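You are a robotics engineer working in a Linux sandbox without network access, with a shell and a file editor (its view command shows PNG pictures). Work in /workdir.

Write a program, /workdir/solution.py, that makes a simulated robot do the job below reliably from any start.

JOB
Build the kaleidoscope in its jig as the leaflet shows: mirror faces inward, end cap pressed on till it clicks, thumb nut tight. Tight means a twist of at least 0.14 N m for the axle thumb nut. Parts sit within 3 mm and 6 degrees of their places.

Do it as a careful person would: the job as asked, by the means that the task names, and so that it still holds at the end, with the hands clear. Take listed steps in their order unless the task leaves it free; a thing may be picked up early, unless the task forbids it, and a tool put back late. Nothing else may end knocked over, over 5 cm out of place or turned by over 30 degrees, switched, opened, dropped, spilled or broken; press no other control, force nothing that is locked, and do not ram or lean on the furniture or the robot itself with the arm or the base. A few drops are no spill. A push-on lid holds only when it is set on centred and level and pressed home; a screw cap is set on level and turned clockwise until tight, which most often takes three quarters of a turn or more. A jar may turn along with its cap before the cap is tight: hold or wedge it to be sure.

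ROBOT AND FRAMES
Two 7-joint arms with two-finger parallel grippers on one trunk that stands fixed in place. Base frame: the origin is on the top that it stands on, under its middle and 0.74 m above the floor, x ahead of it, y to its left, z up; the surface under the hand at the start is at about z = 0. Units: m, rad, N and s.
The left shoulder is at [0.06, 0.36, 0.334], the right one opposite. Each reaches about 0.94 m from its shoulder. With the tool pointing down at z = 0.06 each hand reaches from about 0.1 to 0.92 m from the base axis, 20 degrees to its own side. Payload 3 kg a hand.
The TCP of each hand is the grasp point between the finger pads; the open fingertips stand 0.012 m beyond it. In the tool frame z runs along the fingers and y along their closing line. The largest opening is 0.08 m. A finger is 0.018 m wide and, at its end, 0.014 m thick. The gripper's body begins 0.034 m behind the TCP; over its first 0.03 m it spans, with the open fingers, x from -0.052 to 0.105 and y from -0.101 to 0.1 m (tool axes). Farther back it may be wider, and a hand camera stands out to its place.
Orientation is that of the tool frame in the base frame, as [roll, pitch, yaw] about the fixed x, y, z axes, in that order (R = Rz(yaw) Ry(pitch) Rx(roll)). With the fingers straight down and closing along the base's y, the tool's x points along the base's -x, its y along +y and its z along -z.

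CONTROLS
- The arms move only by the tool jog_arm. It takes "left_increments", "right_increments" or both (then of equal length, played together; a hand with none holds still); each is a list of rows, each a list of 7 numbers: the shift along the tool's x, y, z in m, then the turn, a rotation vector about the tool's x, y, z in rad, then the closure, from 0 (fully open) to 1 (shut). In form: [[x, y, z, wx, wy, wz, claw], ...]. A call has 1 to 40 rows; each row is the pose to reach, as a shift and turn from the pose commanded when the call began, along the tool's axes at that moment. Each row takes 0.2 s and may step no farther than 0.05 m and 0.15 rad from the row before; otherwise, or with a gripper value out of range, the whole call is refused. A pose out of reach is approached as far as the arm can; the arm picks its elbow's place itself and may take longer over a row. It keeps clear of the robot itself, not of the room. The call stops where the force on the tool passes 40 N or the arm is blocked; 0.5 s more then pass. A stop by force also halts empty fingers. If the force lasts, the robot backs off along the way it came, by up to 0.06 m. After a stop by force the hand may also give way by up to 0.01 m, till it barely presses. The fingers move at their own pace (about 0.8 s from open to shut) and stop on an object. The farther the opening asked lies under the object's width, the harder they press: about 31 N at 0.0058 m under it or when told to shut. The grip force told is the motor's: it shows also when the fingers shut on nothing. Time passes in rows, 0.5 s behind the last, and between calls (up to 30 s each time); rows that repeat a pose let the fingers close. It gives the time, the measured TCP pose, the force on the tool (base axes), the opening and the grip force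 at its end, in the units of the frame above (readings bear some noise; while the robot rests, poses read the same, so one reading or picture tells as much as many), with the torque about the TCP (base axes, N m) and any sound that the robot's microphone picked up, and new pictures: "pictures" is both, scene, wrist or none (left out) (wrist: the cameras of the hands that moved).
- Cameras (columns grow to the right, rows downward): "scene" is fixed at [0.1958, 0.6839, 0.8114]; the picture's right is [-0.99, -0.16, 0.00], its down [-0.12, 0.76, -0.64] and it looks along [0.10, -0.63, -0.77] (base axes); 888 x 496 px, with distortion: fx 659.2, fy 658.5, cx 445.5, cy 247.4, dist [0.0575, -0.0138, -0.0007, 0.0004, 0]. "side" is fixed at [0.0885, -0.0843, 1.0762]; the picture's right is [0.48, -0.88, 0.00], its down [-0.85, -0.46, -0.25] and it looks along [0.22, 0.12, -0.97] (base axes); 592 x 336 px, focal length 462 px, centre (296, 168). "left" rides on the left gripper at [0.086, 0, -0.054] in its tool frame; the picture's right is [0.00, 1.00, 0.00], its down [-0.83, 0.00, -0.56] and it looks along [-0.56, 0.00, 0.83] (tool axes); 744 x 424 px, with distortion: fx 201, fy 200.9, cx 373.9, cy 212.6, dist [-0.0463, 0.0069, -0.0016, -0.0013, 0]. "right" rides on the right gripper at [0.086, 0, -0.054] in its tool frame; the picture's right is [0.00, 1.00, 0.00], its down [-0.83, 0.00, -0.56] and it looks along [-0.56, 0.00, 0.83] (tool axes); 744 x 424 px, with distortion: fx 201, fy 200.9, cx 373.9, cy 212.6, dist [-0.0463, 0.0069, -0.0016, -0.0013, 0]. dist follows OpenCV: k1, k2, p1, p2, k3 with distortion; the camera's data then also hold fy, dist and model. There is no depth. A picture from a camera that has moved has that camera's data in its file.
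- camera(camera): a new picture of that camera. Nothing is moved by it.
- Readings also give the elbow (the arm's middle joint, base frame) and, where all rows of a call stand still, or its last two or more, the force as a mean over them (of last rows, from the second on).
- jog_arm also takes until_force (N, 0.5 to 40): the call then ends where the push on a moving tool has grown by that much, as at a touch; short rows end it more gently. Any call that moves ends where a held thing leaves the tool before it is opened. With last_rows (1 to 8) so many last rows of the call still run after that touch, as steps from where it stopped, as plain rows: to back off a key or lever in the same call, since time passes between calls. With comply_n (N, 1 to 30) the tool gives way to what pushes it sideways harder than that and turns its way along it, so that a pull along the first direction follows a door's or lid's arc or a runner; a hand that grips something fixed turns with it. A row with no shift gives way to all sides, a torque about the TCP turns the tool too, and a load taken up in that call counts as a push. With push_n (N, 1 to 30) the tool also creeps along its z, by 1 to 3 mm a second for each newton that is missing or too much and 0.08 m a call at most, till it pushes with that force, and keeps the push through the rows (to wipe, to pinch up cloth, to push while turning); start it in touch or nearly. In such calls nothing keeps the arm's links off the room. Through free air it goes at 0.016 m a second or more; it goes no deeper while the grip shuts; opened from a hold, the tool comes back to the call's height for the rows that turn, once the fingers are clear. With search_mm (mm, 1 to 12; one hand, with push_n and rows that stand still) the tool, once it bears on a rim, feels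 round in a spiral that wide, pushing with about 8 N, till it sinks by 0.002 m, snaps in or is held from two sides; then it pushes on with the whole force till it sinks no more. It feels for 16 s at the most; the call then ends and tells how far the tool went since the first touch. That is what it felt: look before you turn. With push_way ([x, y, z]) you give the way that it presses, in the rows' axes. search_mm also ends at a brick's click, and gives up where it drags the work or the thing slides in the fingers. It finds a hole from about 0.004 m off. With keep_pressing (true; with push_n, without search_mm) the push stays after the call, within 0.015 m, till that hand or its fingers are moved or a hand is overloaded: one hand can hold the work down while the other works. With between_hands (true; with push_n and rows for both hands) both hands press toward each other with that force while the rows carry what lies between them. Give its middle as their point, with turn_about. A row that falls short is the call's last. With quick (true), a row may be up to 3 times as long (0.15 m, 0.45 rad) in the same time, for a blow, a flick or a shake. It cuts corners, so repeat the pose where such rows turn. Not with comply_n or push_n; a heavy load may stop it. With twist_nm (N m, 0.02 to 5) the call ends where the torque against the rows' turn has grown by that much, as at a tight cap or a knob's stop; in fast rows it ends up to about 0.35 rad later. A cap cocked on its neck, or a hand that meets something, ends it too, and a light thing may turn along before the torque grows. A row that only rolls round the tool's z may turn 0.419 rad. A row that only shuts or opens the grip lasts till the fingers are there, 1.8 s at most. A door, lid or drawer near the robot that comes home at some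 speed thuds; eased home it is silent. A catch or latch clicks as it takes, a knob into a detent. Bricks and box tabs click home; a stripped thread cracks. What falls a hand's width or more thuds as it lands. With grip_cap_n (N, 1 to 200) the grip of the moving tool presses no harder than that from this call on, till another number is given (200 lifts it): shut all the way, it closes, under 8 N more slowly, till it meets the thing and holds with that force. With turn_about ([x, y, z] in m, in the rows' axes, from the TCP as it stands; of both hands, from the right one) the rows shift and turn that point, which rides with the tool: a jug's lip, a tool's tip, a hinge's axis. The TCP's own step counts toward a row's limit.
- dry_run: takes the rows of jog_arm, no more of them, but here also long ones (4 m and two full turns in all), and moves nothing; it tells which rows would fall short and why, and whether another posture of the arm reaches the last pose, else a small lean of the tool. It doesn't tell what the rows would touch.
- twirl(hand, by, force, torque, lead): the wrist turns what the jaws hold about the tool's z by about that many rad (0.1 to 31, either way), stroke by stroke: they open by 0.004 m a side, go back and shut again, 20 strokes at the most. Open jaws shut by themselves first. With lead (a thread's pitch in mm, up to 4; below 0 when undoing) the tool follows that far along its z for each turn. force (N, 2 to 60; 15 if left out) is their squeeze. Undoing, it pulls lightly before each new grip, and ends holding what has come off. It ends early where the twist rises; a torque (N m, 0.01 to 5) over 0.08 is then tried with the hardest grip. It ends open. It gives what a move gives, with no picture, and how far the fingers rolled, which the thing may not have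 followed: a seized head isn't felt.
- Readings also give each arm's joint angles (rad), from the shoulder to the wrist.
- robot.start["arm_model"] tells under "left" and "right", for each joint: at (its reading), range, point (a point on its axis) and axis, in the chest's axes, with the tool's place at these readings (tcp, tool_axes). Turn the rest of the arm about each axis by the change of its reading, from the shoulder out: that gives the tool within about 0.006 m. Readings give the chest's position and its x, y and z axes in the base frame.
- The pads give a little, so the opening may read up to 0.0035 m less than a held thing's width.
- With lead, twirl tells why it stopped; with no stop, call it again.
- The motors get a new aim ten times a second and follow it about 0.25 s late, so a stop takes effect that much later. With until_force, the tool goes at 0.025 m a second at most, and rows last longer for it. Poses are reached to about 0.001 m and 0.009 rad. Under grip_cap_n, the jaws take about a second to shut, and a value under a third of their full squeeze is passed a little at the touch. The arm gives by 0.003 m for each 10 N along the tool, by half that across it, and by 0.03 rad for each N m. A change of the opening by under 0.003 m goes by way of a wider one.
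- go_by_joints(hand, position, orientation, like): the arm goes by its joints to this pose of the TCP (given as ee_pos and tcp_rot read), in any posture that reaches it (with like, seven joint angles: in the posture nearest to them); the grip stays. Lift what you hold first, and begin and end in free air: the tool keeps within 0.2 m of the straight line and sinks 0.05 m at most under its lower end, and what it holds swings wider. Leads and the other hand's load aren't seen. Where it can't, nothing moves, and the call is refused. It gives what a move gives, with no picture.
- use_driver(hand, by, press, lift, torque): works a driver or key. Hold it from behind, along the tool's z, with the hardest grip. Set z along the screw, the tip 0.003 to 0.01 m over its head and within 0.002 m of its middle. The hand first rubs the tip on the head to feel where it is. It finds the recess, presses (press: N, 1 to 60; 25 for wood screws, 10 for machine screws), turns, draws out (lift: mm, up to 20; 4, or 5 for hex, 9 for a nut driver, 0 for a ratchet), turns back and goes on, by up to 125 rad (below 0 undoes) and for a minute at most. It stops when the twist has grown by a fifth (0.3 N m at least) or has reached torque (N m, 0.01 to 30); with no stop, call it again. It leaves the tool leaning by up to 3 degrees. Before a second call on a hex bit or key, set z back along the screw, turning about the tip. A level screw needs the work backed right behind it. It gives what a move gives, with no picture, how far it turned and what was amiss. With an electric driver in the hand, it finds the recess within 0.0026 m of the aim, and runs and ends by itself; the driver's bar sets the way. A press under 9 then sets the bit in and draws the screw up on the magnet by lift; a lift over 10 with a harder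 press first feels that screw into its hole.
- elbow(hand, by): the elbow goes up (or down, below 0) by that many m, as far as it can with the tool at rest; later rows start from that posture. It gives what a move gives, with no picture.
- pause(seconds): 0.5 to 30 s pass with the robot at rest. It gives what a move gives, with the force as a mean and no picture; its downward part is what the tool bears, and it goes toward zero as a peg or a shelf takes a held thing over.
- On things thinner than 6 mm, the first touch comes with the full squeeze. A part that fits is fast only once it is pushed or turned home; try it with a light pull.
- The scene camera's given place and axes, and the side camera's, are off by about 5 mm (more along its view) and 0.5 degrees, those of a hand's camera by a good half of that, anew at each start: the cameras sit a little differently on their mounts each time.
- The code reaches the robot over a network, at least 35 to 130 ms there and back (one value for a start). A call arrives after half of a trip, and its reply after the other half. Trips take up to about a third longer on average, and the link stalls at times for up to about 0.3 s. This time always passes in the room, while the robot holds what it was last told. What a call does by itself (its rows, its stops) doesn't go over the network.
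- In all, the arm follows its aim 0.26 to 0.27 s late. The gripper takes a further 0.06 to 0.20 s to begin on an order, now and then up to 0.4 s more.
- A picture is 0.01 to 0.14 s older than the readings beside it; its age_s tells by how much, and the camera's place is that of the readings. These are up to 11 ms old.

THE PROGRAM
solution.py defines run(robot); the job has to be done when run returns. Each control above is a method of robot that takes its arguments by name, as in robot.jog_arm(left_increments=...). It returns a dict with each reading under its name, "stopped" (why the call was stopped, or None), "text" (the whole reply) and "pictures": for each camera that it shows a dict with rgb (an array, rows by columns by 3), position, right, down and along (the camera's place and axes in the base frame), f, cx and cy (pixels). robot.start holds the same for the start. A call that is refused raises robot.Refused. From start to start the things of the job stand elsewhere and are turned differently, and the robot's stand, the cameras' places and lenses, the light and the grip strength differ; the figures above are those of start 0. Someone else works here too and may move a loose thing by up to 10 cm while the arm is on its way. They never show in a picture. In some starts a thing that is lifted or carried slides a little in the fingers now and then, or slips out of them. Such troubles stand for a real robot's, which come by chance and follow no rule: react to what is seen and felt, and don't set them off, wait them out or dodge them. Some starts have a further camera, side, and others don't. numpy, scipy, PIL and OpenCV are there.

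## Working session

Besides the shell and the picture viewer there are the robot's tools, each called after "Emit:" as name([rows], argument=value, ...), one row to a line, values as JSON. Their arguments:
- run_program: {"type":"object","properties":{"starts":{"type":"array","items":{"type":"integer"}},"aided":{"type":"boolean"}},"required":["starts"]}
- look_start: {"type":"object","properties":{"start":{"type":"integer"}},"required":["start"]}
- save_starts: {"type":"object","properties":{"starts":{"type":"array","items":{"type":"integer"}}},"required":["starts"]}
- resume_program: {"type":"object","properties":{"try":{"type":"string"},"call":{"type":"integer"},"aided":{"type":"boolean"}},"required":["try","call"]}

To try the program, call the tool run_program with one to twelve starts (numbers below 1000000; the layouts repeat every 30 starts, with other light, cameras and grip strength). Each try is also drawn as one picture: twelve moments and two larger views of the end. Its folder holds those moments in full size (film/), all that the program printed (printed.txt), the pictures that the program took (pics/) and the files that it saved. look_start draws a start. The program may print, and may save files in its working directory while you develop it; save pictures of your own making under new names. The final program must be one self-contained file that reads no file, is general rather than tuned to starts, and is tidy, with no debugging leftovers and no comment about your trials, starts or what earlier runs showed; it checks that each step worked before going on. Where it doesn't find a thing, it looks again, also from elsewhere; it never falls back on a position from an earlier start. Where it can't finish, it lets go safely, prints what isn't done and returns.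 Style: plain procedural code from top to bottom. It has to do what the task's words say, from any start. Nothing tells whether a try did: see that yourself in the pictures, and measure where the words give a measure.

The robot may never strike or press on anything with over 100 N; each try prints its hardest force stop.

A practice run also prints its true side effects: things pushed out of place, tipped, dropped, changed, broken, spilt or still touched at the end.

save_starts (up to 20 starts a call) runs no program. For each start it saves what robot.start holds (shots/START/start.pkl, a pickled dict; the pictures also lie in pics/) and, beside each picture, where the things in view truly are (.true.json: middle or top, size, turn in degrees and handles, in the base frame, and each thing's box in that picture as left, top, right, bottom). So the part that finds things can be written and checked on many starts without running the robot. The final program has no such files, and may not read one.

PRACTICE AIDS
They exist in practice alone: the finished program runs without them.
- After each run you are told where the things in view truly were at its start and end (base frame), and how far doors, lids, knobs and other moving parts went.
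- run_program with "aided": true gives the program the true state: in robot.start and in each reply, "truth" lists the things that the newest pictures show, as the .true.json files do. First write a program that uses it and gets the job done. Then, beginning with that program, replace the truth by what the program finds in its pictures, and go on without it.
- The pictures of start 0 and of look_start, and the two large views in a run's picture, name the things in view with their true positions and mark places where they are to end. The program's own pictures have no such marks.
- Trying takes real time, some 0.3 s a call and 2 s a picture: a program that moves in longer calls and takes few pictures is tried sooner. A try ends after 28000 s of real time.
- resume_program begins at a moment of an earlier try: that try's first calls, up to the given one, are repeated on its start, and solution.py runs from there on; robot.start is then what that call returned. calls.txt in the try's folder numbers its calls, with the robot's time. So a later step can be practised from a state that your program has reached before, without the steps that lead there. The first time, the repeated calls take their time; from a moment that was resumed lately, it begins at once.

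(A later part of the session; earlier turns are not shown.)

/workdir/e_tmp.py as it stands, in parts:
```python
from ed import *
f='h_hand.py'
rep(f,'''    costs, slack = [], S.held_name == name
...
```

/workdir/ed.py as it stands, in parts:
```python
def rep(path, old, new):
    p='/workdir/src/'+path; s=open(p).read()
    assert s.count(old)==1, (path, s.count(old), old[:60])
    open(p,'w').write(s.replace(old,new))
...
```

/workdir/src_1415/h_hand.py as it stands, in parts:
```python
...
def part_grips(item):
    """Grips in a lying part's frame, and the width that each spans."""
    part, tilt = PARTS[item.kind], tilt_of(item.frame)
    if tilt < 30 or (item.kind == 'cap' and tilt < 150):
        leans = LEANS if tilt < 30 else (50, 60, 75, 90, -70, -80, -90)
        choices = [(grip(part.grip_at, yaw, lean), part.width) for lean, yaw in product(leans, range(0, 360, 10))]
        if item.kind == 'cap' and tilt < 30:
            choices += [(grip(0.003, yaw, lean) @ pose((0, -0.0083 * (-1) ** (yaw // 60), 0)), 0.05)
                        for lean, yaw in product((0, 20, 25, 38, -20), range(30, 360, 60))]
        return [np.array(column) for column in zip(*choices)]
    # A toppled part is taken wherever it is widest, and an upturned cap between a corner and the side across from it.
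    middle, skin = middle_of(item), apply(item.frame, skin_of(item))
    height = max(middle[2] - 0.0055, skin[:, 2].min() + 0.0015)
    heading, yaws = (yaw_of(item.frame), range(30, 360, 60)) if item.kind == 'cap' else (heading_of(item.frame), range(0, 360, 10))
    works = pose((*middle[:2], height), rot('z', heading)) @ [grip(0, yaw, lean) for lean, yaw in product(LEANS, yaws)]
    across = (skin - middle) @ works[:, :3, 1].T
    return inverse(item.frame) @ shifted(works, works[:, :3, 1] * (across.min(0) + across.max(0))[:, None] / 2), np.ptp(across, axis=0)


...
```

Emit:
run_program(starts=[165,135,195,150,170,123,131,58,62,6,109,127], aided=true)

```text
start 165: the program ran to its end; ended at 611 s after 370 calls; force stops 0; side effects: none; picture: runs/059_start165/film.png
truly, at the start (base frame, m): mirror strip middle [0.299, 0.0, 0.077], turned -90.0 degrees; mirror strip middle [0.299, 0.065, 0.077], turned -90.0 degrees; mirror strip middle [0.299, 0.13, 0.077], turned -90.0 degrees; red colour wheel middle [0.243, -0.402, 0.019], turned -112.0 degrees; green colour wheel middle [0.199, -0.161, 0.019], turned -13.0 degrees; black spacer middle [0.175, -0.071, 0.017], turned -168.0 degrees; brass end cap middle [0.424, -0.085, 0.024], turned 65.0 degrees; axle thumb nut middle [0.141, -0.435, 0.012], turned -90.0 degrees; kaleidoscope leaflet middle [0.618, -0.055, 0.133], turned -95.0 degrees; kaleidoscope barrel middle [0.317, -0.13, 0.106], turned -90.0 degrees; kaleidoscope work board middle [0.32, -0.13, 0.021], turned -90.0 degrees
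truly, at the end (base frame, m): mirror strip middle [0.332, -0.13, 0.076], turned -91.0 degrees; mirror strip middle [0.314, -0.14, 0.076], turned 150.0 degrees; mirror strip middle [0.315, -0.12, 0.076], turned 30.0 degrees; red colour wheel middle [0.243, -0.402, 0.019], turned -112.0 degrees; green colour wheel middle [0.199, -0.161, 0.019], turned -13.0 degrees; black spacer middle [0.175, -0.071, 0.017], turned -168.0 degrees; brass end cap middle [0.312, -0.13, 0.134], turned -90.0 degrees; axle thumb nut middle [0.22, -0.269, 0.019], turned 102.0 degrees
fetched 588.5
The kaleidoscope is built.

start 135: the program ran to its end; ended at 558 s after 359 calls; force stops 0; side effects: none; picture: runs/059_start135/film.png
truly, at the start (base frame, m): mirror strip middle [0.299, 0.0, 0.077], turned -90.0 degrees; mirror strip middle [0.299, 0.065, 0.077], turned -90.0 degrees; mirror strip middle [0.299, 0.13, 0.077], turned -90.0 degrees; red colour wheel middle [0.243, -0.402, 0.019], turned -112.0 degrees; green colour wheel middle [0.199, -0.161, 0.019], turned -13.0 degrees; black spacer middle [0.175, -0.071, 0.017], turned -168.0 degrees; brass end cap middle [0.424, -0.085, 0.024], turned 65.0 degrees; axle thumb nut middle [0.141, -0.435, 0.012], turned -90.0 degrees; kaleidoscope leaflet middle [0.618, -0.055, 0.133], turned -95.0 degrees
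truly, at the end (base frame, m): mirror strip middle [0.332, -0.131, 0.076], turned -90.0 degrees; mirror strip middle [0.314, -0.14, 0.076], turned 150.0 degrees; mirror strip middle [0.314, -0.12, 0.076], turned 30.0 degrees; red colour wheel middle [0.243, -0.402, 0.019], turned -112.0 degrees; green colour wheel middle [0.199, -0.161, 0.019], turned -13.0 degrees; black spacer middle [0.175, -0.071, 0.017], turned -168.0 degrees; brass end cap middle [0.312, -0.13, 0.134], turned -90.0 degrees; axle thumb nut middle [0.421, -0.329, 0.019], turned -32.0 degrees
fetched 530.6
The kaleidoscope is built.

start 195: the program ran to its end; ended at 670 s after 420 calls; force stops 0; side effects: none; picture: runs/059_start195/film.png
truly, at the start (base frame, m): mirror strip middle [0.299, 0.0, 0.077], turned -90.0 degrees; mirror strip middle [0.299, 0.065, 0.077], turned -90.0 degrees; mirror strip middle [0.299, 0.13, 0.077], turned -90.0 degrees; red colour wheel middle [0.243, -0.402, 0.019], turned -112.0 degrees; green colour wheel middle [0.199, -0.161, 0.019], turned -13.0 degrees; black spacer middle [0.175, -0.071, 0.017], turned -168.0 degrees; brass end cap middle [0.424, -0.085, 0.024], turned 65.0 degrees; axle thumb nut middle [0.141, -0.435, 0.012], turned -90.0 degrees; kaleidoscope leaflet middle [0.618, -0.055, 0.133], turned -95.0 degrees; kaleidoscope barrel middle [0.317, -0.13, 0.106], turned -90.0 degrees; kaleidoscope work board middle [0.32, -0.13, 0.021], turned -90.0 degrees
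truly, at the end (base frame, m): mirror strip middle [0.332, -0.129, 0.076], turned -90.0 degrees; mirror strip middle [0.314, -0.14, 0.076], turned 150.0 degrees; mirror strip middle [0.315, -0.119, 0.076], turned 30.0 degrees; red colour wheel middle [0.243, -0.402, 0.019], turned -112.0 degrees; green colour wheel middle [0.199, -0.161, 0.019], turned -13.0 degrees; black spacer middle [0.175, -0.071, 0.017], turned -168.0 degrees; brass end cap middle [0.312, -0.13, 0.134], turned -90.0 degrees; axle thumb nut middle [0.221, -0.27, 0.019], turned 142.0 degrees
fetched 646.9
The kaleidoscope is built.

start 150: the program ran to its end; ended at 280 s after 179 calls; force stops 0; side effects: none; picture: runs/059_start150/film.png
truly, at the start (base frame, m): mirror strip middle [0.299, 0.2, 0.077], turned -90.0 degrees; mirror strip middle [0.299, 0.265, 0.077], turned -90.0 degrees; mirror strip middle [0.299, 0.33, 0.077], turned -90.0 degrees; red colour wheel middle [0.404, -0.181, 0.019], turned -122.0 degrees; green colour wheel middle [0.243, -0.295, 0.018], turned 57.0 degrees; black spacer middle [0.408, 0.086, 0.017], turned 41.0 degrees; brass end cap middle [0.352, 0.173, 0.024], turned -109.0 degrees; axle thumb nut middle [0.245, 0.033, 0.019], turned 123.0 degrees; kaleidoscope leaflet middle [0.622, 0.023, 0.133], turned -88.0 degrees; kaleidoscope barrel middle [0.317, 0.07, 0.106], turned -90.0 degrees
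truly, at the end (base frame, m): mirror strip middle [0.332, 0.071, 0.076], turned -90.0 degrees; mirror strip middle [0.313, 0.06, 0.076], turned 150.0 degrees; mirror strip middle [0.314, 0.08, 0.076], turned 31.0 degrees; red colour wheel middle [0.404, -0.181, 0.019], turned -122.0 degrees; green colour wheel middle [0.243, -0.295, 0.018], turned 57.0 degrees; black spacer middle [0.408, 0.086, 0.017], turned 41.0 degrees; brass end cap middle [0.312, 0.07, 0.134], turned -90.0 degrees; axle thumb nut middle [0.245, 0.033, 0.019], turned 123.0 degrees
The kaleidoscope is built.

start 170: the program ran to its end; ended at 275 s after 174 calls; force stops 0; side effects: none; picture: runs/059_start170/film.png
truly, at the start (base frame, m): mirror strip middle [0.299, 0.0, 0.077], turned -90.0 degrees; mirror strip middle [0.299, 0.065, 0.077], turned -90.0 degrees; mirror strip middle [0.299, 0.13, 0.077], turned -90.0 degrees; red colour wheel middle [0.236, -0.281, 0.019], turned 100.0 degrees; green colour wheel middle [0.407, -0.263, 0.019], turned 92.0 degrees; black spacer middle [0.339, -0.477, 0.017], turned -82.0 degrees; brass end cap middle [0.262, -0.488, 0.024], turned -73.0 degrees; axle thumb nut middle [0.451, -0.182, 0.019], turned 23.0 degrees; kaleidoscope leaflet middle [0.618, -0.125, 0.133], turned -92.0 degrees; kaleidoscope barrel middle [0.317, -0.13, 0.106], turned -90.0 degrees; kaleidoscope work board middle [0.32, -0.13, 0.021], turned -90.0 degrees
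truly, at the end (base frame, m): mirror strip middle [0.332, -0.129, 0.076], turned -90.0 degrees; mirror strip middle [0.314, -0.14, 0.076], turned 150.0 degrees; mirror strip middle [0.314, -0.119, 0.076], turned 30.0 degrees; red colour wheel middle [0.236, -0.281, 0.019], turned 100.0 degrees; green colour wheel middle [0.407, -0.263, 0.019], turned 92.0 degrees; black spacer middle [0.339, -0.477, 0.017], turned -82.0 degrees; brass end cap middle [0.324, -0.122, 0.134], turned 150.0 degrees; axle thumb nut middle [0.451, -0.182, 0.019], turned 23.0 degrees
The kaleidoscope is built.

start 123: the program ran to its end; ended at 307 s after 194 calls; force stops 0; side effects: none; picture: runs/059_start123/film.png
truly, at the start (base frame, m): mirror strip middle [0.349, 0.0, 0.077], turned -90.0 degrees; mirror strip middle [0.349, 0.065, 0.077], turned -90.0 degrees; mirror strip middle [0.349, 0.13, 0.077], turned -90.0 degrees; red colour wheel middle [0.29, -0.325, 0.019], turned 88.0 degrees; green colour wheel middle [0.258, -0.043, 0.019], turned -96.0 degrees; black spacer middle [0.191, -0.334, 0.005], turned 74.0 degrees; brass end cap middle [0.507, -0.166, 0.024], turned 43.0 degrees; axle thumb nut middle [0.484, -0.252, 0.019], turned 160.0 degrees; kaleidoscope leaflet middle [0.673, -0.111, 0.133], turned -87.0 degrees; kaleidoscope barrel middle [0.367, -0.13, 0.106], turned -90.0 degrees
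truly, at the end (base frame, m): mirror strip middle [0.381, -0.13, 0.076], turned -90.0 degrees; mirror strip middle [0.363, -0.14, 0.076], turned 150.0 degrees; mirror strip middle [0.364, -0.119, 0.076], turned 30.0 degrees; red colour wheel middle [0.29, -0.325, 0.019], turned 88.0 degrees; green colour wheel middle [0.258, -0.043, 0.019], turned -96.0 degrees; black spacer middle [0.191, -0.334, 0.005], turned 74.0 degrees; brass end cap middle [0.361, -0.13, 0.134], turned -90.0 degrees; axle thumb nut middle [0.484, -0.252, 0.019], turned 160.0 degrees
The kaleidoscope is built.

start 131: the program ran to its end; ended at 264 s after 157 calls; force stops 0; side effects: none; picture: runs/059_start131/film.png
truly, at the start (base frame, m): mirror strip middle [0.299, 0.2, 0.077], turned -90.0 degrees; mirror strip middle [0.299, 0.265, 0.077], turned -90.0 degrees; mirror strip middle [0.299, 0.33, 0.077], turned -90.0 degrees; red colour wheel middle [0.149, -0.097, 0.017], turned -63.0 degrees; green colour wheel middle [0.229, -0.253, 0.019], turned 111.0 degrees; black spacer middle [0.433, 0.039, 0.017], turned -149.0 degrees; brass end cap middle [0.262, -0.076, 0.024], turned -56.0 degrees; axle thumb nut middle [0.162, -0.005, 0.019], turned 142.0 degrees; kaleidoscope leaflet middle [0.62, 0.008, 0.133], turned -92.0 degrees; kaleidoscope barrel middle [0.317, 0.07, 0.106], turned -90.0 degrees
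truly, at the end (base frame, m): mirror strip middle [0.332, 0.07, 0.076], turned -90.0 degrees; mirror strip middle [0.314, 0.06, 0.076], turned 150.0 degrees; mirror strip middle [0.315, 0.08, 0.076], turned 30.0 degrees; red colour wheel middle [0.149, -0.097, 0.017], turned -63.0 degrees; green colour wheel middle [0.229, -0.253, 0.019], turned 111.0 degrees; black spacer middle [0.433, 0.039, 0.017], turned -149.0 degrees; brass end cap middle [0.324, 0.063, 0.134], turned 30.0 degrees; axle thumb nut middle [0.162, -0.005, 0.019], turned 142.0 degrees
The kaleidoscope is built.

start 58: the program ran to its end; ended at 250 s after 155 calls; force stops 0; side effects: none; picture: runs/059_start58/film.png
truly, at the start (base frame, m): mirror strip middle [0.349, 0.05, 0.077], turned -90.0 degrees; mirror strip middle [0.349, 0.115, 0.077], turned -90.0 degrees; mirror strip middle [0.349, 0.18, 0.077], turned -90.0 degrees; red colour wheel middle [0.311, -0.433, 0.019], turned 118.0 degrees; green colour wheel middle [0.221, -0.308, 0.019], turned -129.0 degrees; black spacer middle [0.401, -0.007, 0.017], turned 18.0 degrees; brass end cap middle [0.305, 0.13, 0.024], turned 89.0 degrees; axle thumb nut middle [0.423, -0.138, 0.019], turned -9.0 degrees; kaleidoscope leaflet middle [0.679, -0.05, 0.133], turned -90.0 degrees; kaleidoscope barrel middle [0.367, -0.08, 0.106], turned -90.0 degrees; kaleidoscope work board middle [0.37, -0.08, 0.021], turned -90.0 degrees
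truly, at the end (base frame, m): mirror strip middle [0.382, -0.079, 0.076], turned -90.0 degrees; mirror strip middle [0.365, -0.09, 0.076], turned 150.0 degrees; mirror strip middle [0.365, -0.069, 0.076], turned 30.0 degrees; red colour wheel middle [0.311, -0.433, 0.019], turned 118.0 degrees; green colour wheel middle [0.221, -0.308, 0.019], turned -129.0 degrees; black spacer middle [0.401, -0.007, 0.017], turned 18.0 degrees; brass end cap middle [0.374, -0.087, 0.134], turned 30.0 degrees; axle thumb nut middle [0.423, -0.138, 0.019], turned -9.0 degrees
The kaleidoscope is built.

start 62: the program ran to its end; ended at 275 s after 175 calls; force stops 0; side effects: none; picture: runs/059_start62/film.png
truly, at the start (base frame, m): mirror strip middle [0.349, 0.1, 0.077], turned -90.0 degrees; mirror strip middle [0.349, 0.165, 0.077], turned -90.0 degrees; mirror strip middle [0.349, 0.23, 0.077], turned -90.0 degrees; red colour wheel middle [0.264, -0.315, 0.019], turned 144.0 degrees; green colour wheel middle [0.383, -0.214, 0.019], turned 86.0 degrees; black spacer middle [0.312, -0.09, 0.017], turned 32.0 degrees; brass end cap middle [0.241, 0.111, 0.024], turned -140.0 degrees; axle thumb nut middle [0.429, -0.005, 0.019], turned 150.0 degrees; kaleidoscope leaflet middle [0.669, -0.036, 0.133], turned -89.0 degrees
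truly, at the end (base frame, m): mirror strip middle [0.382, -0.03, 0.076], turned -90.0 degrees; mirror strip middle [0.363, -0.04, 0.076], turned 150.0 degrees; mirror strip middle [0.364, -0.02, 0.076], turned 30.0 degrees; red colour wheel middle [0.264, -0.315, 0.019], turned 144.0 degrees; green colour wheel middle [0.383, -0.214, 0.019], turned 86.0 degrees; black spacer middle [0.312, -0.09, 0.017], turned 32.0 degrees; brass end cap middle [0.374, -0.037, 0.134], turned 29.0 degrees; axle thumb nut middle [0.429, -0.005, 0.019], turned 150.0 degrees
The kaleidoscope is built.

start 6: the program ran to its end; ended at 256 s after 161 calls; force stops 0; side effects: none; picture: runs/059_start6/film.png
truly, at the start (base frame, m): mirror strip middle [0.349, 0.05, 0.077], turned -90.0 degrees; mirror strip middle [0.349, 0.115, 0.077], turned -90.0 degrees; mirror strip middle [0.349, 0.18, 0.077], turned -90.0 degrees; red colour wheel middle [0.198, -0.24, 0.017], turned 26.0 degrees; green colour wheel middle [0.499, -0.193, 0.019], turned 32.0 degrees; black spacer middle [0.306, -0.135, 0.017], turned -2.0 degrees; brass end cap middle [0.434, -0.411, 0.024], turned 85.0 degrees; axle thumb nut middle [0.252, -0.352, 0.019], turned 65.0 degrees; kaleidoscope leaflet middle [0.673, -0.016, 0.133], turned -90.0 degrees; kaleidoscope barrel middle [0.367, -0.08, 0.106], turned -90.0 degrees; kaleidoscope work board middle [0.37, -0.08, 0.021], turned -90.0 degrees
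truly, at the end (base frame, m): mirror strip middle [0.382, -0.08, 0.076], turned -90.0 degrees; mirror strip middle [0.364, -0.09, 0.076], turned 150.0 degrees; mirror strip middle [0.364, -0.07, 0.076], turned 30.0 degrees; red colour wheel middle [0.198, -0.24, 0.017], turned 26.0 degrees; green colour wheel middle [0.499, -0.193, 0.019], turned 32.0 degrees; black spacer middle [0.306, -0.135, 0.017], turned -2.0 degrees; brass end cap middle [0.362, -0.08, 0.134], turned -90.0 degrees; axle thumb nut middle [0.252, -0.352, 0.019], turned 65.0 degrees
The kaleidoscope is built.

start 109: the program ran to its end; ended at 284 s after 187 calls; force stops 0; side effects: none; picture: runs/059_start109/film.png
truly, at the start (base frame, m): mirror strip middle [0.349, 0.15, 0.077], turned -90.0 degrees; mirror strip middle [0.349, 0.215, 0.077], turned -90.0 degrees; mirror strip middle [0.349, 0.28, 0.077], turned -90.0 degrees; red colour wheel middle [0.326, -0.225, 0.019], turned -49.0 degrees; green colour wheel middle [0.46, -0.289, 0.019], turned 171.0 degrees; black spacer middle [0.51, -0.159, 0.017], turned -67.0 degrees; brass end cap middle [0.222, -0.316, 0.024], turned -112.0 degrees; axle thumb nut middle [0.491, -0.021, 0.019], turned -74.0 degrees; kaleidoscope leaflet middle [0.665, -0.021, 0.133], turned -89.0 degrees; kaleidoscope barrel middle [0.367, 0.02, 0.106], turned -90.0 degrees; kaleidoscope work board middle [0.37, 0.02, 0.021], turned -90.0 degrees
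truly, at the end (base frame, m): mirror strip middle [0.381, 0.021, 0.076], turned -90.0 degrees; mirror strip middle [0.364, 0.01, 0.076], turned 150.0 degrees; mirror strip middle [0.363, 0.03, 0.076], turned 30.0 degrees; red colour wheel middle [0.326, -0.225, 0.019], turned -49.0 degrees; green colour wheel middle [0.46, -0.289, 0.019], turned 170.0 degrees; black spacer middle [0.51, -0.159, 0.017], turned -67.0 degrees; brass end cap middle [0.374, 0.013, 0.134], turned 29.0 degrees; axle thumb nut middle [0.491, -0.021, 0.019], turned -74.0 degrees
The kaleidoscope is built.

start 127: the program ran to its end; ended at 268 s after 179 calls; force stops 0; side effects: none; picture: runs/059_start127/film.png
truly, at the start (base frame, m): mirror strip middle [0.349, 0.0, 0.077], turned -90.0 degrees; mirror strip middle [0.349, 0.065, 0.077], turned -90.0 degrees; mirror strip middle [0.349, 0.13, 0.077], turned -90.0 degrees; red colour wheel middle [0.42, -0.318, 0.019], turned 59.0 degrees; green colour wheel middle [0.258, -0.329, 0.019], turned 122.0 degrees; black spacer middle [0.217, -0.035, 0.017], turned -25.0 degrees; brass end cap middle [0.257, -0.205, 0.024], turned -6.0 degrees; axle thumb nut middle [0.27, -0.475, 0.019], turned 88.0 degrees; kaleidoscope leaflet middle [0.689, -0.215, 0.133], turned -90.0 degrees; kaleidoscope barrel middle [0.367, -0.13, 0.106], turned -90.0 degrees; kaleidoscope work board middle [0.37, -0.13, 0.021], turned -90.0 degrees
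truly, at the end (base frame, m): mirror strip middle [0.382, -0.13, 0.076], turned -90.0 degrees; mirror strip middle [0.364, -0.14, 0.076], turned 150.0 degrees; mirror strip middle [0.365, -0.119, 0.076], turned 30.0 degrees; red colour wheel middle [0.42, -0.318, 0.019], turned 59.0 degrees; green colour wheel middle [0.258, -0.329, 0.019], turned 122.0 degrees; black spacer middle [0.217, -0.035, 0.017], turned -25.0 degrees; brass end cap middle [0.374, -0.137, 0.134], turned 30.0 degrees; axle thumb nut middle [0.27, -0.475, 0.019], turned 88.0 degrees
The kaleidoscope is built.
```

```bash
cd /workdir; cp -r src src_1415; for r in 165 135 195 150 170 123 131 58 62 6 109 127; do echo "== $r $(grep END runs/059_start$r/log.txt)"; grep PRINT runs/059_start$r/log.txt | cut -c7- | uniq -c | head -12; sed -n '/STEP cap/,/STEP nut/p' runs/059_start$r/log.txt | grep -E "snap|'until_force': (14|20|26)|search_mm|TWIST|put_down" | cut -c1-190; done
```

```text
== 165 END real 884 cpu 91
      1 nut: the arm fell short in a straight move
      1 The kaleidoscope is built.
TWIST -0.24120110629737895
  171 jogL t268/472 [ 322.6 -138.2  143.8] [ 0.98  0.36  0.2   2.11 -0.66  0.84 -0.96] w49.3 F [-1.1, 0.5, 0.8] -0.01 {'until_force': 14} {'heard': 'snap'} STOP stopped in row 6 (left hand):
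== 135 END real 787 cpu 85
      3 nut: the arm fell short in a straight move
      2 nut: the nut does not lie as it did
      1 The kaleidoscope is built.
TWIST -0.20127549658587943
  173 jogL t269/464 [ 322.3 -138.8  140.1] [ 1.03  0.38  0.16  2.09 -0.68  0.86 -0.93] w49.2 F [-0.6, 0.1, 0.7] -0.03 {'until_force': 14} {'heard': 'snap'} STOP stopped in row 6 (left hand):
== 195 END real 1002 cpu 100
      1 nut: the nut does not lie as it did
      1 nut: the arm fell short in a straight move
      1 nut: the nut does not lie as it did
      1 The kaleidoscope is built.
TWIST 0.056868656140132416
  182 jogL t283/518 [ 321.6 -138.4  141.5] [ 1.04  0.37  0.15  2.1  -0.68  0.85 -0.94] w49.6 F [0.2, -0.1, -2.1] 0.03 {'until_force': 14} {'heard': 'snap'} STOP stopped in row 5 (left hand):
== 150 END real 488 cpu 26
      1 mirror 2: the part touched something on the way to its seat
      1 The kaleidoscope is built.
TWIST -0.3594720544613307
  172 jogR t268/475 [322.8  78.4 139.6] [ 0.97  0.23  0.13  2.32 -0.62  0.7  -1.02] w49.4 F [-0.8, -0.9, 1.2] -0.04 {'until_force': 14} {'heard': 'snap'} STOP stopped in row 6 (right hand): 
== 170 END real 513 cpu 22
      1 The kaleidoscope is built.
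TWIST 0.06043346222374464
  165 jogR t262/496 [ 323.1 -138.4  139.6] [ 0.09 -0.08  0.48  2.71 -2.58 -0.05 -0.49] w49.2 F [-0.5, -3.5, -3.7] -0.01 {'until_force': 14} {'heard': 'snap'} STOP stopped in row 5 (right han
== 123 END real 530 cpu 24
      1 The kaleidoscope is built.
  183 jogL t292/510 [ 371.8 -136.7  140.6] [ 0.94  0.41  0.15  2.05 -0.62  0.79 -1.09] w49.6 F [0.8, -1.1, 2.7] 0.03 {'push_n': 4, 'search_mm': 3} {'the left tool went since the first touch'
TWIST 0.43669723345236416
  186 jogL t295/519 [ 372.5 -137.8  139. ] [ 0.94  0.41  0.14  2.05 -0.62  0.79 -1.07] w49.6 F [-0.7, 0.4, 1.2] -0.01 {'until_force': 14} {'heard': 'snap'} STOP stopped in row 6 (left hand):
== 131 END real 447 cpu 33
      1 The kaleidoscope is built.
TWIST 0.0802454246380149
  150 jogR t252/433 [323.1  78.  139. ] [ 0.93  0.24  0.17  2.32 -0.62  0.71 -1.02] w49.5 F [-2.2, 0.7, -3.8] -0.02 {'until_force': 14} {'heard': 'snap'} STOP stopped in row 5 (right hand): 
== 58 END real 439 cpu 24
      1 The kaleidoscope is built.
TWIST -0.01921030900951192
  148 jogL t239/426 [372.7 -71.3 140.4] [ 0.85  0.23  0.02  2.44 -0.82  0.18 -2.  ] w49.5 F [-0.2, 0.8, 1.5] -0.01 {'until_force': 14} {'heard': 'snap'} STOP stopped in row 6 (left hand): to
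== 62 END real 497 cpu 27
      1 The kaleidoscope is built.
TWIST 0.10197605669041228
  167 jogR t262/483 [372.2 -21.5 141.7] [ 0.69  0.1   0.18  2.52 -0.73  0.58 -1.1 ] w49.4 F [-0.3, -0.4, -2.5] 0.02 {'until_force': 14} {'heard': 'snap'} STOP stopped in row 5 (right hand): 
== 6 END real 461 cpu 20
      1 mirror 2: the part touched something on the way to its seat
      1 The kaleidoscope is built.
TWIST 0.23774400779622673
  153 jogR t243/445 [376.4 -73.4 144.6] [ 0.6  -0.    0.16  2.65 -0.64  0.49 -1.28] w49.4 F [0.1, 1.0, -3.0] -0.01 {'until_force': 14} {'heard': 'snap'} STOP stopped in row 5 (right hand): t
== 109 END real 515 cpu 19
      1 The kaleidoscope is built.
  176 jogL t269/490 [367.8  20.3 156.9] [-0.14  0.03  0.92  2.65 -0.74  0.27  1.19] w24.5 F [0.0, 0.0, -0.5] -0.02 {'push_n': 4, 'search_mm': 3} {'the left tool went since the first touch': 
TWIST 0.1418973509701703
  179 jogL t272/499 [368.   19.7 155.5] [-0.14  0.04  0.92  2.65 -0.76  0.27  1.21] w24.5 F [0.3, 1.3, 1.0] 0.0 {'until_force': 14} {'heard': 'snap'} STOP stopped in row 4 (left hand): touch
== 127 END real 460 cpu 27
      1 The kaleidoscope is built.
TWIST 0.045273624421179395
  170 jogL t258/448 [ 372.9 -138.4  139.8] [ 0.94  0.41  0.14  2.04 -0.59  0.8  -1.11] w49.4 F [-1.4, -0.7, 0.1] 0.01 {'until_force': 14} {'heard': 'snap'} STOP stopped in row 6 (left hand):
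```

```bash
cd /workdir; python - <<'E'
from ed import *
rep('h_hand.py',"""        if item.kind == 'cap' and tilt < 30:
""","""        if item.kind == 'cap' and tilt < 30:
            # Its body is taken between a corner and the side across from it, and so off its middle.
""")
rep('h_hand.py',"""and an upturned cap between a corner and the side across from it.""","""and an upturned cap by its body.""")
E
echo '{}' > dev.json; ./build.sh final; cp solution.py final_1425.py; rm -rf src_1425; cp -r src src_1425; grep -nE 'dbg|LOG|pickle|open\(' solution.py; python -m pyflakes solution.py 2>/dev/null; wc solution.py
```

```text
 1801 11765 89112 solution.py
```

Emit:
run_program(starts=[211,212,213,214,215,216,217,218,219,220,221,222])

```text
start 211: the program ran to its end; ended at 799 s after 381 calls; force stops 0; side effects: none; picture: runs/060_start211/film.png
truly, at the start (base frame, m): mirror strip middle [0.349, 0.05, 0.077], turned -90.0 degrees; mirror strip middle [0.349, 0.115, 0.077], turned -90.0 degrees; mirror strip middle [0.349, 0.18, 0.077], turned -90.0 degrees; red colour wheel middle [0.492, -0.363, 0.019], turned -83.0 degrees; green colour wheel middle [0.254, -0.079, 0.019], turned 43.0 degrees; black spacer middle [0.317, -0.21, 0.017], turned -14.0 degrees; brass end cap middle [0.453, -0.023, 0.024], turned 16.0 degrees; axle thumb nut middle [0.248, -0.371, 0.019], turned -89.0 degrees; kaleidoscope leaflet middle [0.657, -0.103, 0.133], turned -89.0 degrees; kaleidoscope barrel middle [0.367, -0.08, 0.106], turned -90.0 degrees; kaleidoscope work board middle [0.37, -0.08, 0.021], turned -90.0 degrees
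truly, at the end (base frame, m): mirror strip middle [0.381, -0.08, 0.076], turned -91.0 degrees; mirror strip middle [0.363, -0.09, 0.076], turned 149.0 degrees; mirror strip middle [0.363, -0.069, 0.076], turned 30.0 degrees; red colour wheel middle [0.392, -0.08, 0.158], turned -91.0 degrees; green colour wheel middle [0.392, -0.08, 0.182], turned -91.0 degrees; brass end cap middle [0.374, -0.073, 0.134], turned 149.0 degrees; axle thumb nut middle [0.393, -0.08, 0.197], turned 30.0 degrees
red wheel: the red wheel does not lie as it did
The nut is tight at 0.29 N m.
The kaleidoscope is built.

start 212: the program ran to its end; ended at 903 s after 607 calls; force stops 2, the hardest at 40 N; side effects: none; picture: runs/060_start212/film.png
truly, at the start (base frame, m): mirror strip middle [0.349, 0.1, 0.077], turned -90.0 degrees; mirror strip middle [0.349, 0.165, 0.077], turned -90.0 degrees; mirror strip middle [0.349, 0.23, 0.077], turned -90.0 degrees; red colour wheel middle [0.264, -0.315, 0.019], turned 144.0 degrees; green colour wheel middle [0.383, -0.214, 0.019], turned 86.0 degrees; black spacer middle [0.312, -0.09, 0.017], turned 32.0 degrees; brass end cap middle [0.241, 0.111, 0.024], turned -140.0 degrees; axle thumb nut middle [0.429, -0.005, 0.019], turned 150.0 degrees; kaleidoscope leaflet middle [0.669, -0.036, 0.133], turned -89.0 degrees; kaleidoscope barrel middle [0.367, -0.03, 0.106], turned -90.0 degrees; kaleidoscope work board middle [0.37, -0.03, 0.021], turned -90.0 degrees
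truly, at the end (base frame, m): mirror strip middle [0.381, -0.03, 0.076], turned -90.0 degrees; mirror strip middle [0.364, -0.04, 0.076], turned 150.0 degrees; mirror strip middle [0.47, 0.131, 0.013], turned 60.0 degrees; red colour wheel middle [0.264, -0.315, 0.019], turned 144.0 degrees; green colour wheel middle [0.383, -0.214, 0.019], turned 86.0 degrees; black spacer middle [0.312, -0.09, 0.017], turned 32.0 degrees; brass end cap middle [0.241, 0.111, 0.024], turned -140.0 degrees; axle thumb nut middle [0.429, -0.005, 0.019], turned 150.0 degrees
mirror 3: the part has slipped out of the fingers
mirror 3: the mirror 3 does not lie as it did
mirror 3: no good grip on the mirror 3 was found
mirror 3: the part has slipped out of the fingers
mirror 3: the mirror 3 does not lie as it did
mirror 3: the hand was stopped: stopped in row 19 (left hand): the force on the tool passed its limit at 40 N (the readings are from after the stop); the commanded pose is now the measured one
mirror 3: no good grip on the mirror 3 was found
mirror 3: no good grip on the mirror 3 was found
Not done: mirror 3, cap, room for the wheels, red wheel, spacer, green wheel, nut

start 213: the program ran to its end; ended at 865 s after 427 calls; force stops 0; side effects: none; picture: runs/060_start213/film.png
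truly, at the start (base frame, m): mirror strip middle [0.349, 0.0, 0.077], turned -90.0 degrees; mirror strip middle [0.349, 0.065, 0.077], turned -90.0 degrees; mirror strip middle [0.349, 0.13, 0.077], turned -90.0 degrees; red colour wheel middle [0.29, -0.325, 0.019], turned 88.0 degrees; green colour wheel middle [0.258, -0.043, 0.019], turned -96.0 degrees; black spacer middle [0.191, -0.334, 0.005], turned 74.0 degrees; brass end cap middle [0.507, -0.166, 0.024], turned 43.0 degrees; axle thumb nut middle [0.484, -0.252, 0.019], turned 160.0 degrees; kaleidoscope barrel middle [0.367, -0.13, 0.106], turned -90.0 degrees; kaleidoscope leaflet middle [0.673, -0.111, 0.133], turned -87.0 degrees; kaleidoscope work board middle [0.37, -0.13, 0.021], turned -90.0 degrees
truly, at the end (base frame, m): mirror strip middle [0.382, -0.13, 0.076], turned -90.0 degrees; mirror strip middle [0.363, -0.14, 0.076], turned 149.0 degrees; mirror strip middle [0.364, -0.12, 0.076], turned 29.0 degrees; red colour wheel middle [0.393, -0.13, 0.158], turned -91.0 degrees; green colour wheel middle [0.393, -0.13, 0.182], turned -90.0 degrees; brass end cap middle [0.361, -0.13, 0.134], turned -90.0 degrees; axle thumb nut middle [0.393, -0.13, 0.197], turned -140.0 degrees
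spacer: the spacer does not lie as it did
spacer: the spacer does not lie as it did
The nut is tight at 0.30 N m.
The kaleidoscope is built.

start 214: the program ran to its end; ended at 736 s after 363 calls; force stops 0; side effects: none; picture: runs/060_start214/film.png
truly, at the start (base frame, m): mirror strip middle [0.349, 0.15, 0.077], turned -90.0 degrees; mirror strip middle [0.349, 0.215, 0.077], turned -90.0 degrees; mirror strip middle [0.349, 0.28, 0.077], turned -90.0 degrees; red colour wheel middle [0.282, -0.135, 0.019], turned 48.0 degrees; green colour wheel middle [0.489, -0.104, 0.019], turned 147.0 degrees; black spacer middle [0.447, -0.317, 0.017], turned 10.0 degrees; brass end cap middle [0.416, 0.197, 0.024], turned -63.0 degrees; axle thumb nut middle [0.451, -0.017, 0.019], turned 89.0 degrees; kaleidoscope leaflet middle [0.677, 0.002, 0.133], turned -93.0 degrees; kaleidoscope barrel middle [0.367, 0.02, 0.106], turned -90.0 degrees; kaleidoscope work board middle [0.37, 0.02, 0.021], turned -90.0 degrees
truly, at the end (base frame, m): mirror strip middle [0.382, 0.02, 0.076], turned -91.0 degrees; mirror strip middle [0.364, 0.009, 0.076], turned 149.0 degrees; mirror strip middle [0.364, 0.03, 0.076], turned 29.0 degrees; red colour wheel middle [0.393, 0.02, 0.158], turned -90.0 degrees; green colour wheel middle [0.393, 0.02, 0.182], turned -89.0 degrees; black spacer middle [0.393, 0.019, 0.17], turned 47.0 degrees; brass end cap middle [0.374, 0.013, 0.134], turned 29.0 degrees; axle thumb nut middle [0.393, 0.02, 0.197], turned 72.0 degrees
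red wheel: the part has slipped out of the fingers
The nut is tight at 0.30 N m.
The kaleidoscope is built.

start 215: the program ran to its end; ended at 729 s after 357 calls; force stops 0; side effects: none; picture: runs/060_start215/film.png
truly, at the start (base frame, m): mirror strip middle [0.299, 0.0, 0.077], turned -90.0 degrees; mirror strip middle [0.299, 0.065, 0.077], turned -90.0 degrees; mirror strip middle [0.299, 0.13, 0.077], turned -90.0 degrees; red colour wheel middle [0.194, -0.255, 0.019], turned 160.0 degrees; green colour wheel middle [0.152, -0.136, 0.018], turned 89.0 degrees; brass end cap middle [0.237, 0.026, 0.024], turned -54.0 degrees; axle thumb nut middle [0.447, -0.379, 0.019], turned 4.0 degrees; kaleidoscope leaflet middle [0.61, -0.057, 0.133], turned -88.0 degrees; kaleidoscope barrel middle [0.317, -0.13, 0.106], turned -90.0 degrees
truly, at the end (base frame, m): mirror strip middle [0.332, -0.13, 0.076], turned -91.0 degrees; mirror strip middle [0.314, -0.14, 0.076], turned 149.0 degrees; mirror strip middle [0.315, -0.119, 0.076], turned 29.0 degrees; red colour wheel middle [0.343, -0.131, 0.158], turned -91.0 degrees; green colour wheel middle [0.343, -0.131, 0.182], turned -90.0 degrees; brass end cap middle [0.312, -0.13, 0.134], turned -91.0 degrees; axle thumb nut middle [0.343, -0.13, 0.197], turned 63.0 degrees
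The nut is tight at 0.24 N m.
The kaleidoscope is built.

start 216: the program ran to its end; ended at 707 s after 356 calls; force stops 0; side effects: none; picture: runs/060_start216/film.png
truly, at the start (base frame, m): mirror strip middle [0.349, 0.05, 0.077], turned -90.0 degrees; mirror strip middle [0.349, 0.115, 0.077], turned -90.0 degrees; mirror strip middle [0.349, 0.18, 0.077], turned -90.0 degrees; red colour wheel middle [0.198, -0.24, 0.017], turned 26.0 degrees; green colour wheel middle [0.499, -0.193, 0.019], turned 32.0 degrees; black spacer middle [0.306, -0.135, 0.017], turned -2.0 degrees; brass end cap middle [0.434, -0.411, 0.024], turned 85.0 degrees; axle thumb nut middle [0.252, -0.352, 0.019], turned 65.0 degrees; kaleidoscope leaflet middle [0.673, -0.016, 0.133], turned -90.0 degrees
truly, at the end (base frame, m): mirror strip middle [0.381, -0.08, 0.076], turned -90.0 degrees; mirror strip middle [0.363, -0.09, 0.076], turned 150.0 degrees; mirror strip middle [0.363, -0.07, 0.076], turned 29.0 degrees; red colour wheel middle [0.392, -0.08, 0.158], turned -90.0 degrees; green colour wheel middle [0.392, -0.08, 0.182], turned -90.0 degrees; brass end cap middle [0.361, -0.08, 0.134], turned -90.0 degrees; axle thumb nut middle [0.392, -0.08, 0.197], turned 164.0 degrees
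The nut is tight at 0.25 N m.
The kaleidoscope is built.

start 217: the program ran to its end; ended at 901 s after 426 calls; force stops 0; side effects: none; picture: runs/060_start217/film.png
truly, at the start (base frame, m): mirror strip middle [0.349, 0.0, 0.077], turned -90.0 degrees; mirror strip middle [0.349, 0.065, 0.077], turned -90.0 degrees; mirror strip middle [0.349, 0.13, 0.077], turned -90.0 degrees; red colour wheel middle [0.42, -0.318, 0.019], turned 59.0 degrees; green colour wheel middle [0.258, -0.329, 0.019], turned 122.0 degrees; black spacer middle [0.217, -0.035, 0.017], turned -25.0 degrees; brass end cap middle [0.257, -0.205, 0.024], turned -6.0 degrees; axle thumb nut middle [0.27, -0.475, 0.019], turned 88.0 degrees; kaleidoscope barrel middle [0.367, -0.13, 0.106], turned -90.0 degrees; kaleidoscope leaflet middle [0.689, -0.215, 0.133], turned -90.0 degrees; kaleidoscope work board middle [0.37, -0.13, 0.021], turned -90.0 degrees
truly, at the end (base frame, m): mirror strip middle [0.381, -0.131, 0.076], turned -90.0 degrees; mirror strip middle [0.364, -0.14, 0.076], turned 150.0 degrees; mirror strip middle [0.364, -0.12, 0.076], turned 30.0 degrees; red colour wheel middle [0.392, -0.13, 0.158], turned -89.0 degrees; green colour wheel middle [0.392, -0.13, 0.182], turned -91.0 degrees; brass end cap middle [0.374, -0.137, 0.134], turned 29.0 degrees; axle thumb nut middle [0.393, -0.13, 0.197], turned 47.0 degrees
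cap: the part touched something on the way to its seat
cap: the part touched something on the way to its seat
The nut is tight at 0.24 N m.
The kaleidoscope is built.

start 218: the program ran to its end; ended at 785 s after 395 calls; force stops 0; side effects: none; picture: runs/060_start218/film.png
truly, at the start (base frame, m): mirror strip middle [0.349, 0.05, 0.077], turned -90.0 degrees; mirror strip middle [0.349, 0.115, 0.077], turned -90.0 degrees; mirror strip middle [0.349, 0.18, 0.077], turned -90.0 degrees; red colour wheel middle [0.293, -0.438, 0.019], turned -140.0 degrees; green colour wheel middle [0.257, -0.181, 0.019], turned -60.0 degrees; black spacer middle [0.45, -0.14, 0.017], turned -162.0 degrees; brass end cap middle [0.301, 0.003, 0.024], turned -165.0 degrees; axle thumb nut middle [0.418, -0.396, 0.019], turned 81.0 degrees; kaleidoscope leaflet middle [0.657, -0.081, 0.133], turned -88.0 degrees; kaleidoscope barrel middle [0.367, -0.08, 0.106], turned -90.0 degrees
truly, at the end (base frame, m): mirror strip middle [0.382, -0.08, 0.076], turned -91.0 degrees; mirror strip middle [0.364, -0.091, 0.076], turned 149.0 degrees; mirror strip middle [0.364, -0.07, 0.076], turned 30.0 degrees; red colour wheel middle [0.393, -0.08, 0.158], turned -92.0 degrees; green colour wheel middle [0.393, -0.08, 0.182], turned -91.0 degrees; brass end cap middle [0.361, -0.08, 0.134], turned -91.0 degrees; axle thumb nut middle [0.393, -0.08, 0.197], turned 160.0 degrees
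red wheel: the fingers touched something on the way to the red wheel
The nut is tight at 0.32 N m.
The kaleidoscope is built.

start 219: the program ran to its end; ended at 876 s after 438 calls; force stops 0; side effects: none; picture: runs/060_start219/film.png
truly, at the start (base frame, m): mirror strip middle [0.349, 0.05, 0.077], turned -90.0 degrees; mirror strip middle [0.349, 0.115, 0.077], turned -90.0 degrees; mirror strip middle [0.349, 0.18, 0.077], turned -90.0 degrees; red colour wheel middle [0.191, -0.139, 0.016], turned -162.0 degrees; green colour wheel middle [0.346, -0.359, 0.019], turned 43.0 degrees; black spacer middle [0.32, -0.459, 0.006], turned -17.0 degrees; brass end cap middle [0.463, -0.391, 0.024], turned -124.0 degrees; axle thumb nut middle [0.231, -0.396, 0.019], turned -9.0 degrees; kaleidoscope leaflet middle [0.661, -0.155, 0.133], turned -89.0 degrees; kaleidoscope barrel middle [0.367, -0.08, 0.106], turned -90.0 degrees; kaleidoscope work board middle [0.37, -0.08, 0.021], turned -90.0 degrees
truly, at the end (base frame, m): mirror strip middle [0.382, -0.081, 0.076], turned -91.0 degrees; mirror strip middle [0.364, -0.09, 0.076], turned 149.0 degrees; mirror strip middle [0.364, -0.07, 0.076], turned 29.0 degrees; red colour wheel middle [0.392, -0.08, 0.158], turned -90.0 degrees; green colour wheel middle [0.392, -0.08, 0.182], turned -90.0 degrees; black spacer middle [0.392, -0.08, 0.17], turned 55.0 degrees; brass end cap middle [0.374, -0.087, 0.134], turned 29.0 degrees; axle thumb nut middle [0.393, -0.08, 0.197], turned 81.0 degrees
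red wheel: the part has slipped out of the fingers
spacer: the spacer does not lie as it did
The nut is tight at 0.39 N m.
The kaleidoscope is built.

start 220: the program ran to its end; ended at 695 s after 337 calls; force stops 0; side effects: none; picture: runs/060_start220/film.png
truly, at the start (base frame, m): mirror strip middle [0.299, 0.15, 0.077], turned -90.0 degrees; mirror strip middle [0.299, 0.215, 0.077], turned -90.0 degrees; mirror strip middle [0.299, 0.28, 0.077], turned -90.0 degrees; red colour wheel middle [0.422, 0.063, 0.019], turned 92.0 degrees; green colour wheel middle [0.394, -0.104, 0.019], turned -172.0 degrees; black spacer middle [0.188, -0.268, 0.017], turned 151.0 degrees; brass end cap middle [0.213, 0.093, 0.024], turned -21.0 degrees; axle thumb nut middle [0.214, 0.023, 0.019], turned 74.0 degrees; kaleidoscope leaflet middle [0.607, 0.098, 0.133], turned -92.0 degrees; kaleidoscope barrel middle [0.317, 0.02, 0.106], turned -90.0 degrees; kaleidoscope work board middle [0.32, 0.02, 0.021], turned -90.0 degrees
truly, at the end (base frame, m): mirror strip middle [0.332, 0.02, 0.076], turned -91.0 degrees; mirror strip middle [0.314, 0.009, 0.076], turned 149.0 degrees; mirror strip middle [0.314, 0.031, 0.076], turned 30.0 degrees; red colour wheel middle [0.342, 0.02, 0.158], turned -89.0 degrees; green colour wheel middle [0.342, 0.02, 0.182], turned -90.0 degrees; brass end cap middle [0.324, 0.013, 0.134], turned 30.0 degrees; axle thumb nut middle [0.343, 0.02, 0.197], turned 54.0 degrees
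The nut is tight at 0.33 N m.
The kaleidoscope is built.

start 221: the program ran to its end; ended at 719 s after 351 calls; force stops 0; side effects: none; picture: runs/060_start221/film.png
truly, at the start (base frame, m): mirror strip middle [0.299, 0.2, 0.077], turned -90.0 degrees; mirror strip middle [0.299, 0.265, 0.077], turned -90.0 degrees; mirror strip middle [0.299, 0.33, 0.077], turned -90.0 degrees; red colour wheel middle [0.149, -0.097, 0.017], turned -63.0 degrees; green colour wheel middle [0.229, -0.253, 0.019], turned 111.0 degrees; black spacer middle [0.433, 0.039, 0.017], turned -149.0 degrees; brass end cap middle [0.262, -0.076, 0.024], turned -56.0 degrees; axle thumb nut middle [0.162, -0.005, 0.019], turned 142.0 degrees; kaleidoscope leaflet middle [0.62, 0.008, 0.133], turned -92.0 degrees
truly, at the end (base frame, m): mirror strip middle [0.332, 0.069, 0.076], turned -91.0 degrees; mirror strip middle [0.313, 0.06, 0.076], turned 149.0 degrees; mirror strip middle [0.314, 0.08, 0.076], turned 29.0 degrees; red colour wheel middle [0.342, 0.07, 0.158], turned -92.0 degrees; green colour wheel middle [0.343, 0.07, 0.182], turned -92.0 degrees; brass end cap middle [0.324, 0.063, 0.134], turned 29.0 degrees; axle thumb nut middle [0.343, 0.07, 0.197], turned -159.0 degrees
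The nut is tight at 0.22 N m.
The kaleidoscope is built.

start 222: the program ran to its end; ended at 799 s after 379 calls; force stops 0; side effects: none; picture: runs/060_start222/film.png
truly, at the start (base frame, m): mirror strip middle [0.349, 0.05, 0.077], turned -90.0 degrees; mirror strip middle [0.349, 0.115, 0.077], turned -90.0 degrees; mirror strip middle [0.349, 0.18, 0.077], turned -90.0 degrees; red colour wheel middle [0.466, -0.027, 0.019], turned 164.0 degrees; green colour wheel middle [0.264, 0.003, 0.019], turned 68.0 degrees; black spacer middle [0.425, -0.144, 0.017], turned -130.0 degrees; brass end cap middle [0.411, 0.099, 0.024], turned 65.0 degrees; axle thumb nut middle [0.214, -0.154, 0.019], turned 178.0 degrees; kaleidoscope leaflet middle [0.662, 0.023, 0.133], turned -91.0 degrees; kaleidoscope barrel middle [0.367, -0.08, 0.106], turned -90.0 degrees
truly, at the end (base frame, m): mirror strip middle [0.382, -0.08, 0.076], turned -91.0 degrees; mirror strip middle [0.364, -0.09, 0.076], turned 150.0 degrees; mirror strip middle [0.365, -0.069, 0.076], turned 29.0 degrees; red colour wheel middle [0.393, -0.081, 0.158], turned -90.0 degrees; green colour wheel middle [0.393, -0.08, 0.182], turned -91.0 degrees; brass end cap middle [0.362, -0.08, 0.134], turned -91.0 degrees; axle thumb nut middle [0.393, -0.08, 0.197], turned -122.0 degrees
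The nut is tight at 0.26 N m.
The kaleidoscope is built.
```

```bash
cd /workdir; cmp solution.py final_1425.py && echo same; ls runs/060_start212/pics | wc -l; ls runs/060_start212/film; grep -n . runs/060_start212/calls.txt | sed -n '100,130p' | tr '\n' ';'
```

```text
same
288
00_0s.png
01_36s.png
02_71s.png
03_106s.png
04_155s.png
05_218s.png
06_274s.png
07_389s.png
08_541s.png
09_669s.png
10_781s.png
11_903s.png
100:100 143.3 s go_by_joints;101:101 144.4 s pause;102:102 144.4 s camera;103:103 146.6 s jog_arm;104:104 147.7 s pause;105:105 147.7 s camera;106:106 149.7 s jog_arm;107:107 151.5 s jog_arm;108:108 154.7 s jog_arm;109:109 157.1 s go_by_joints;110:110 159.1 s go_by_joints;111:111 160.6 s go_by_joints;112:112 161.8 s jog_arm;113:113 163.9 s jog_arm;114:114 166.2 s go_by_joints;115:115 167.2 s pause;116:116 167.2 s camera;117:117 170.5 s go_by_joints;118:118 172.2 s go_by_joints;119:119 173.2 s pause;120:120 173.3 s camera;121:121 176.7 s jog_arm;122:122 179.5 s go_by_joints;123:123 180.5 s pause;124:124 180.6 s camera;125:125 182.2 s go_by_joints;126:126 183.2 s pause;127:127 183.3 s camera;128:128 185.1 s go_by_joints;129:129 186.8 s jog_arm;130:130 189.7 s go_by_joints;
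```

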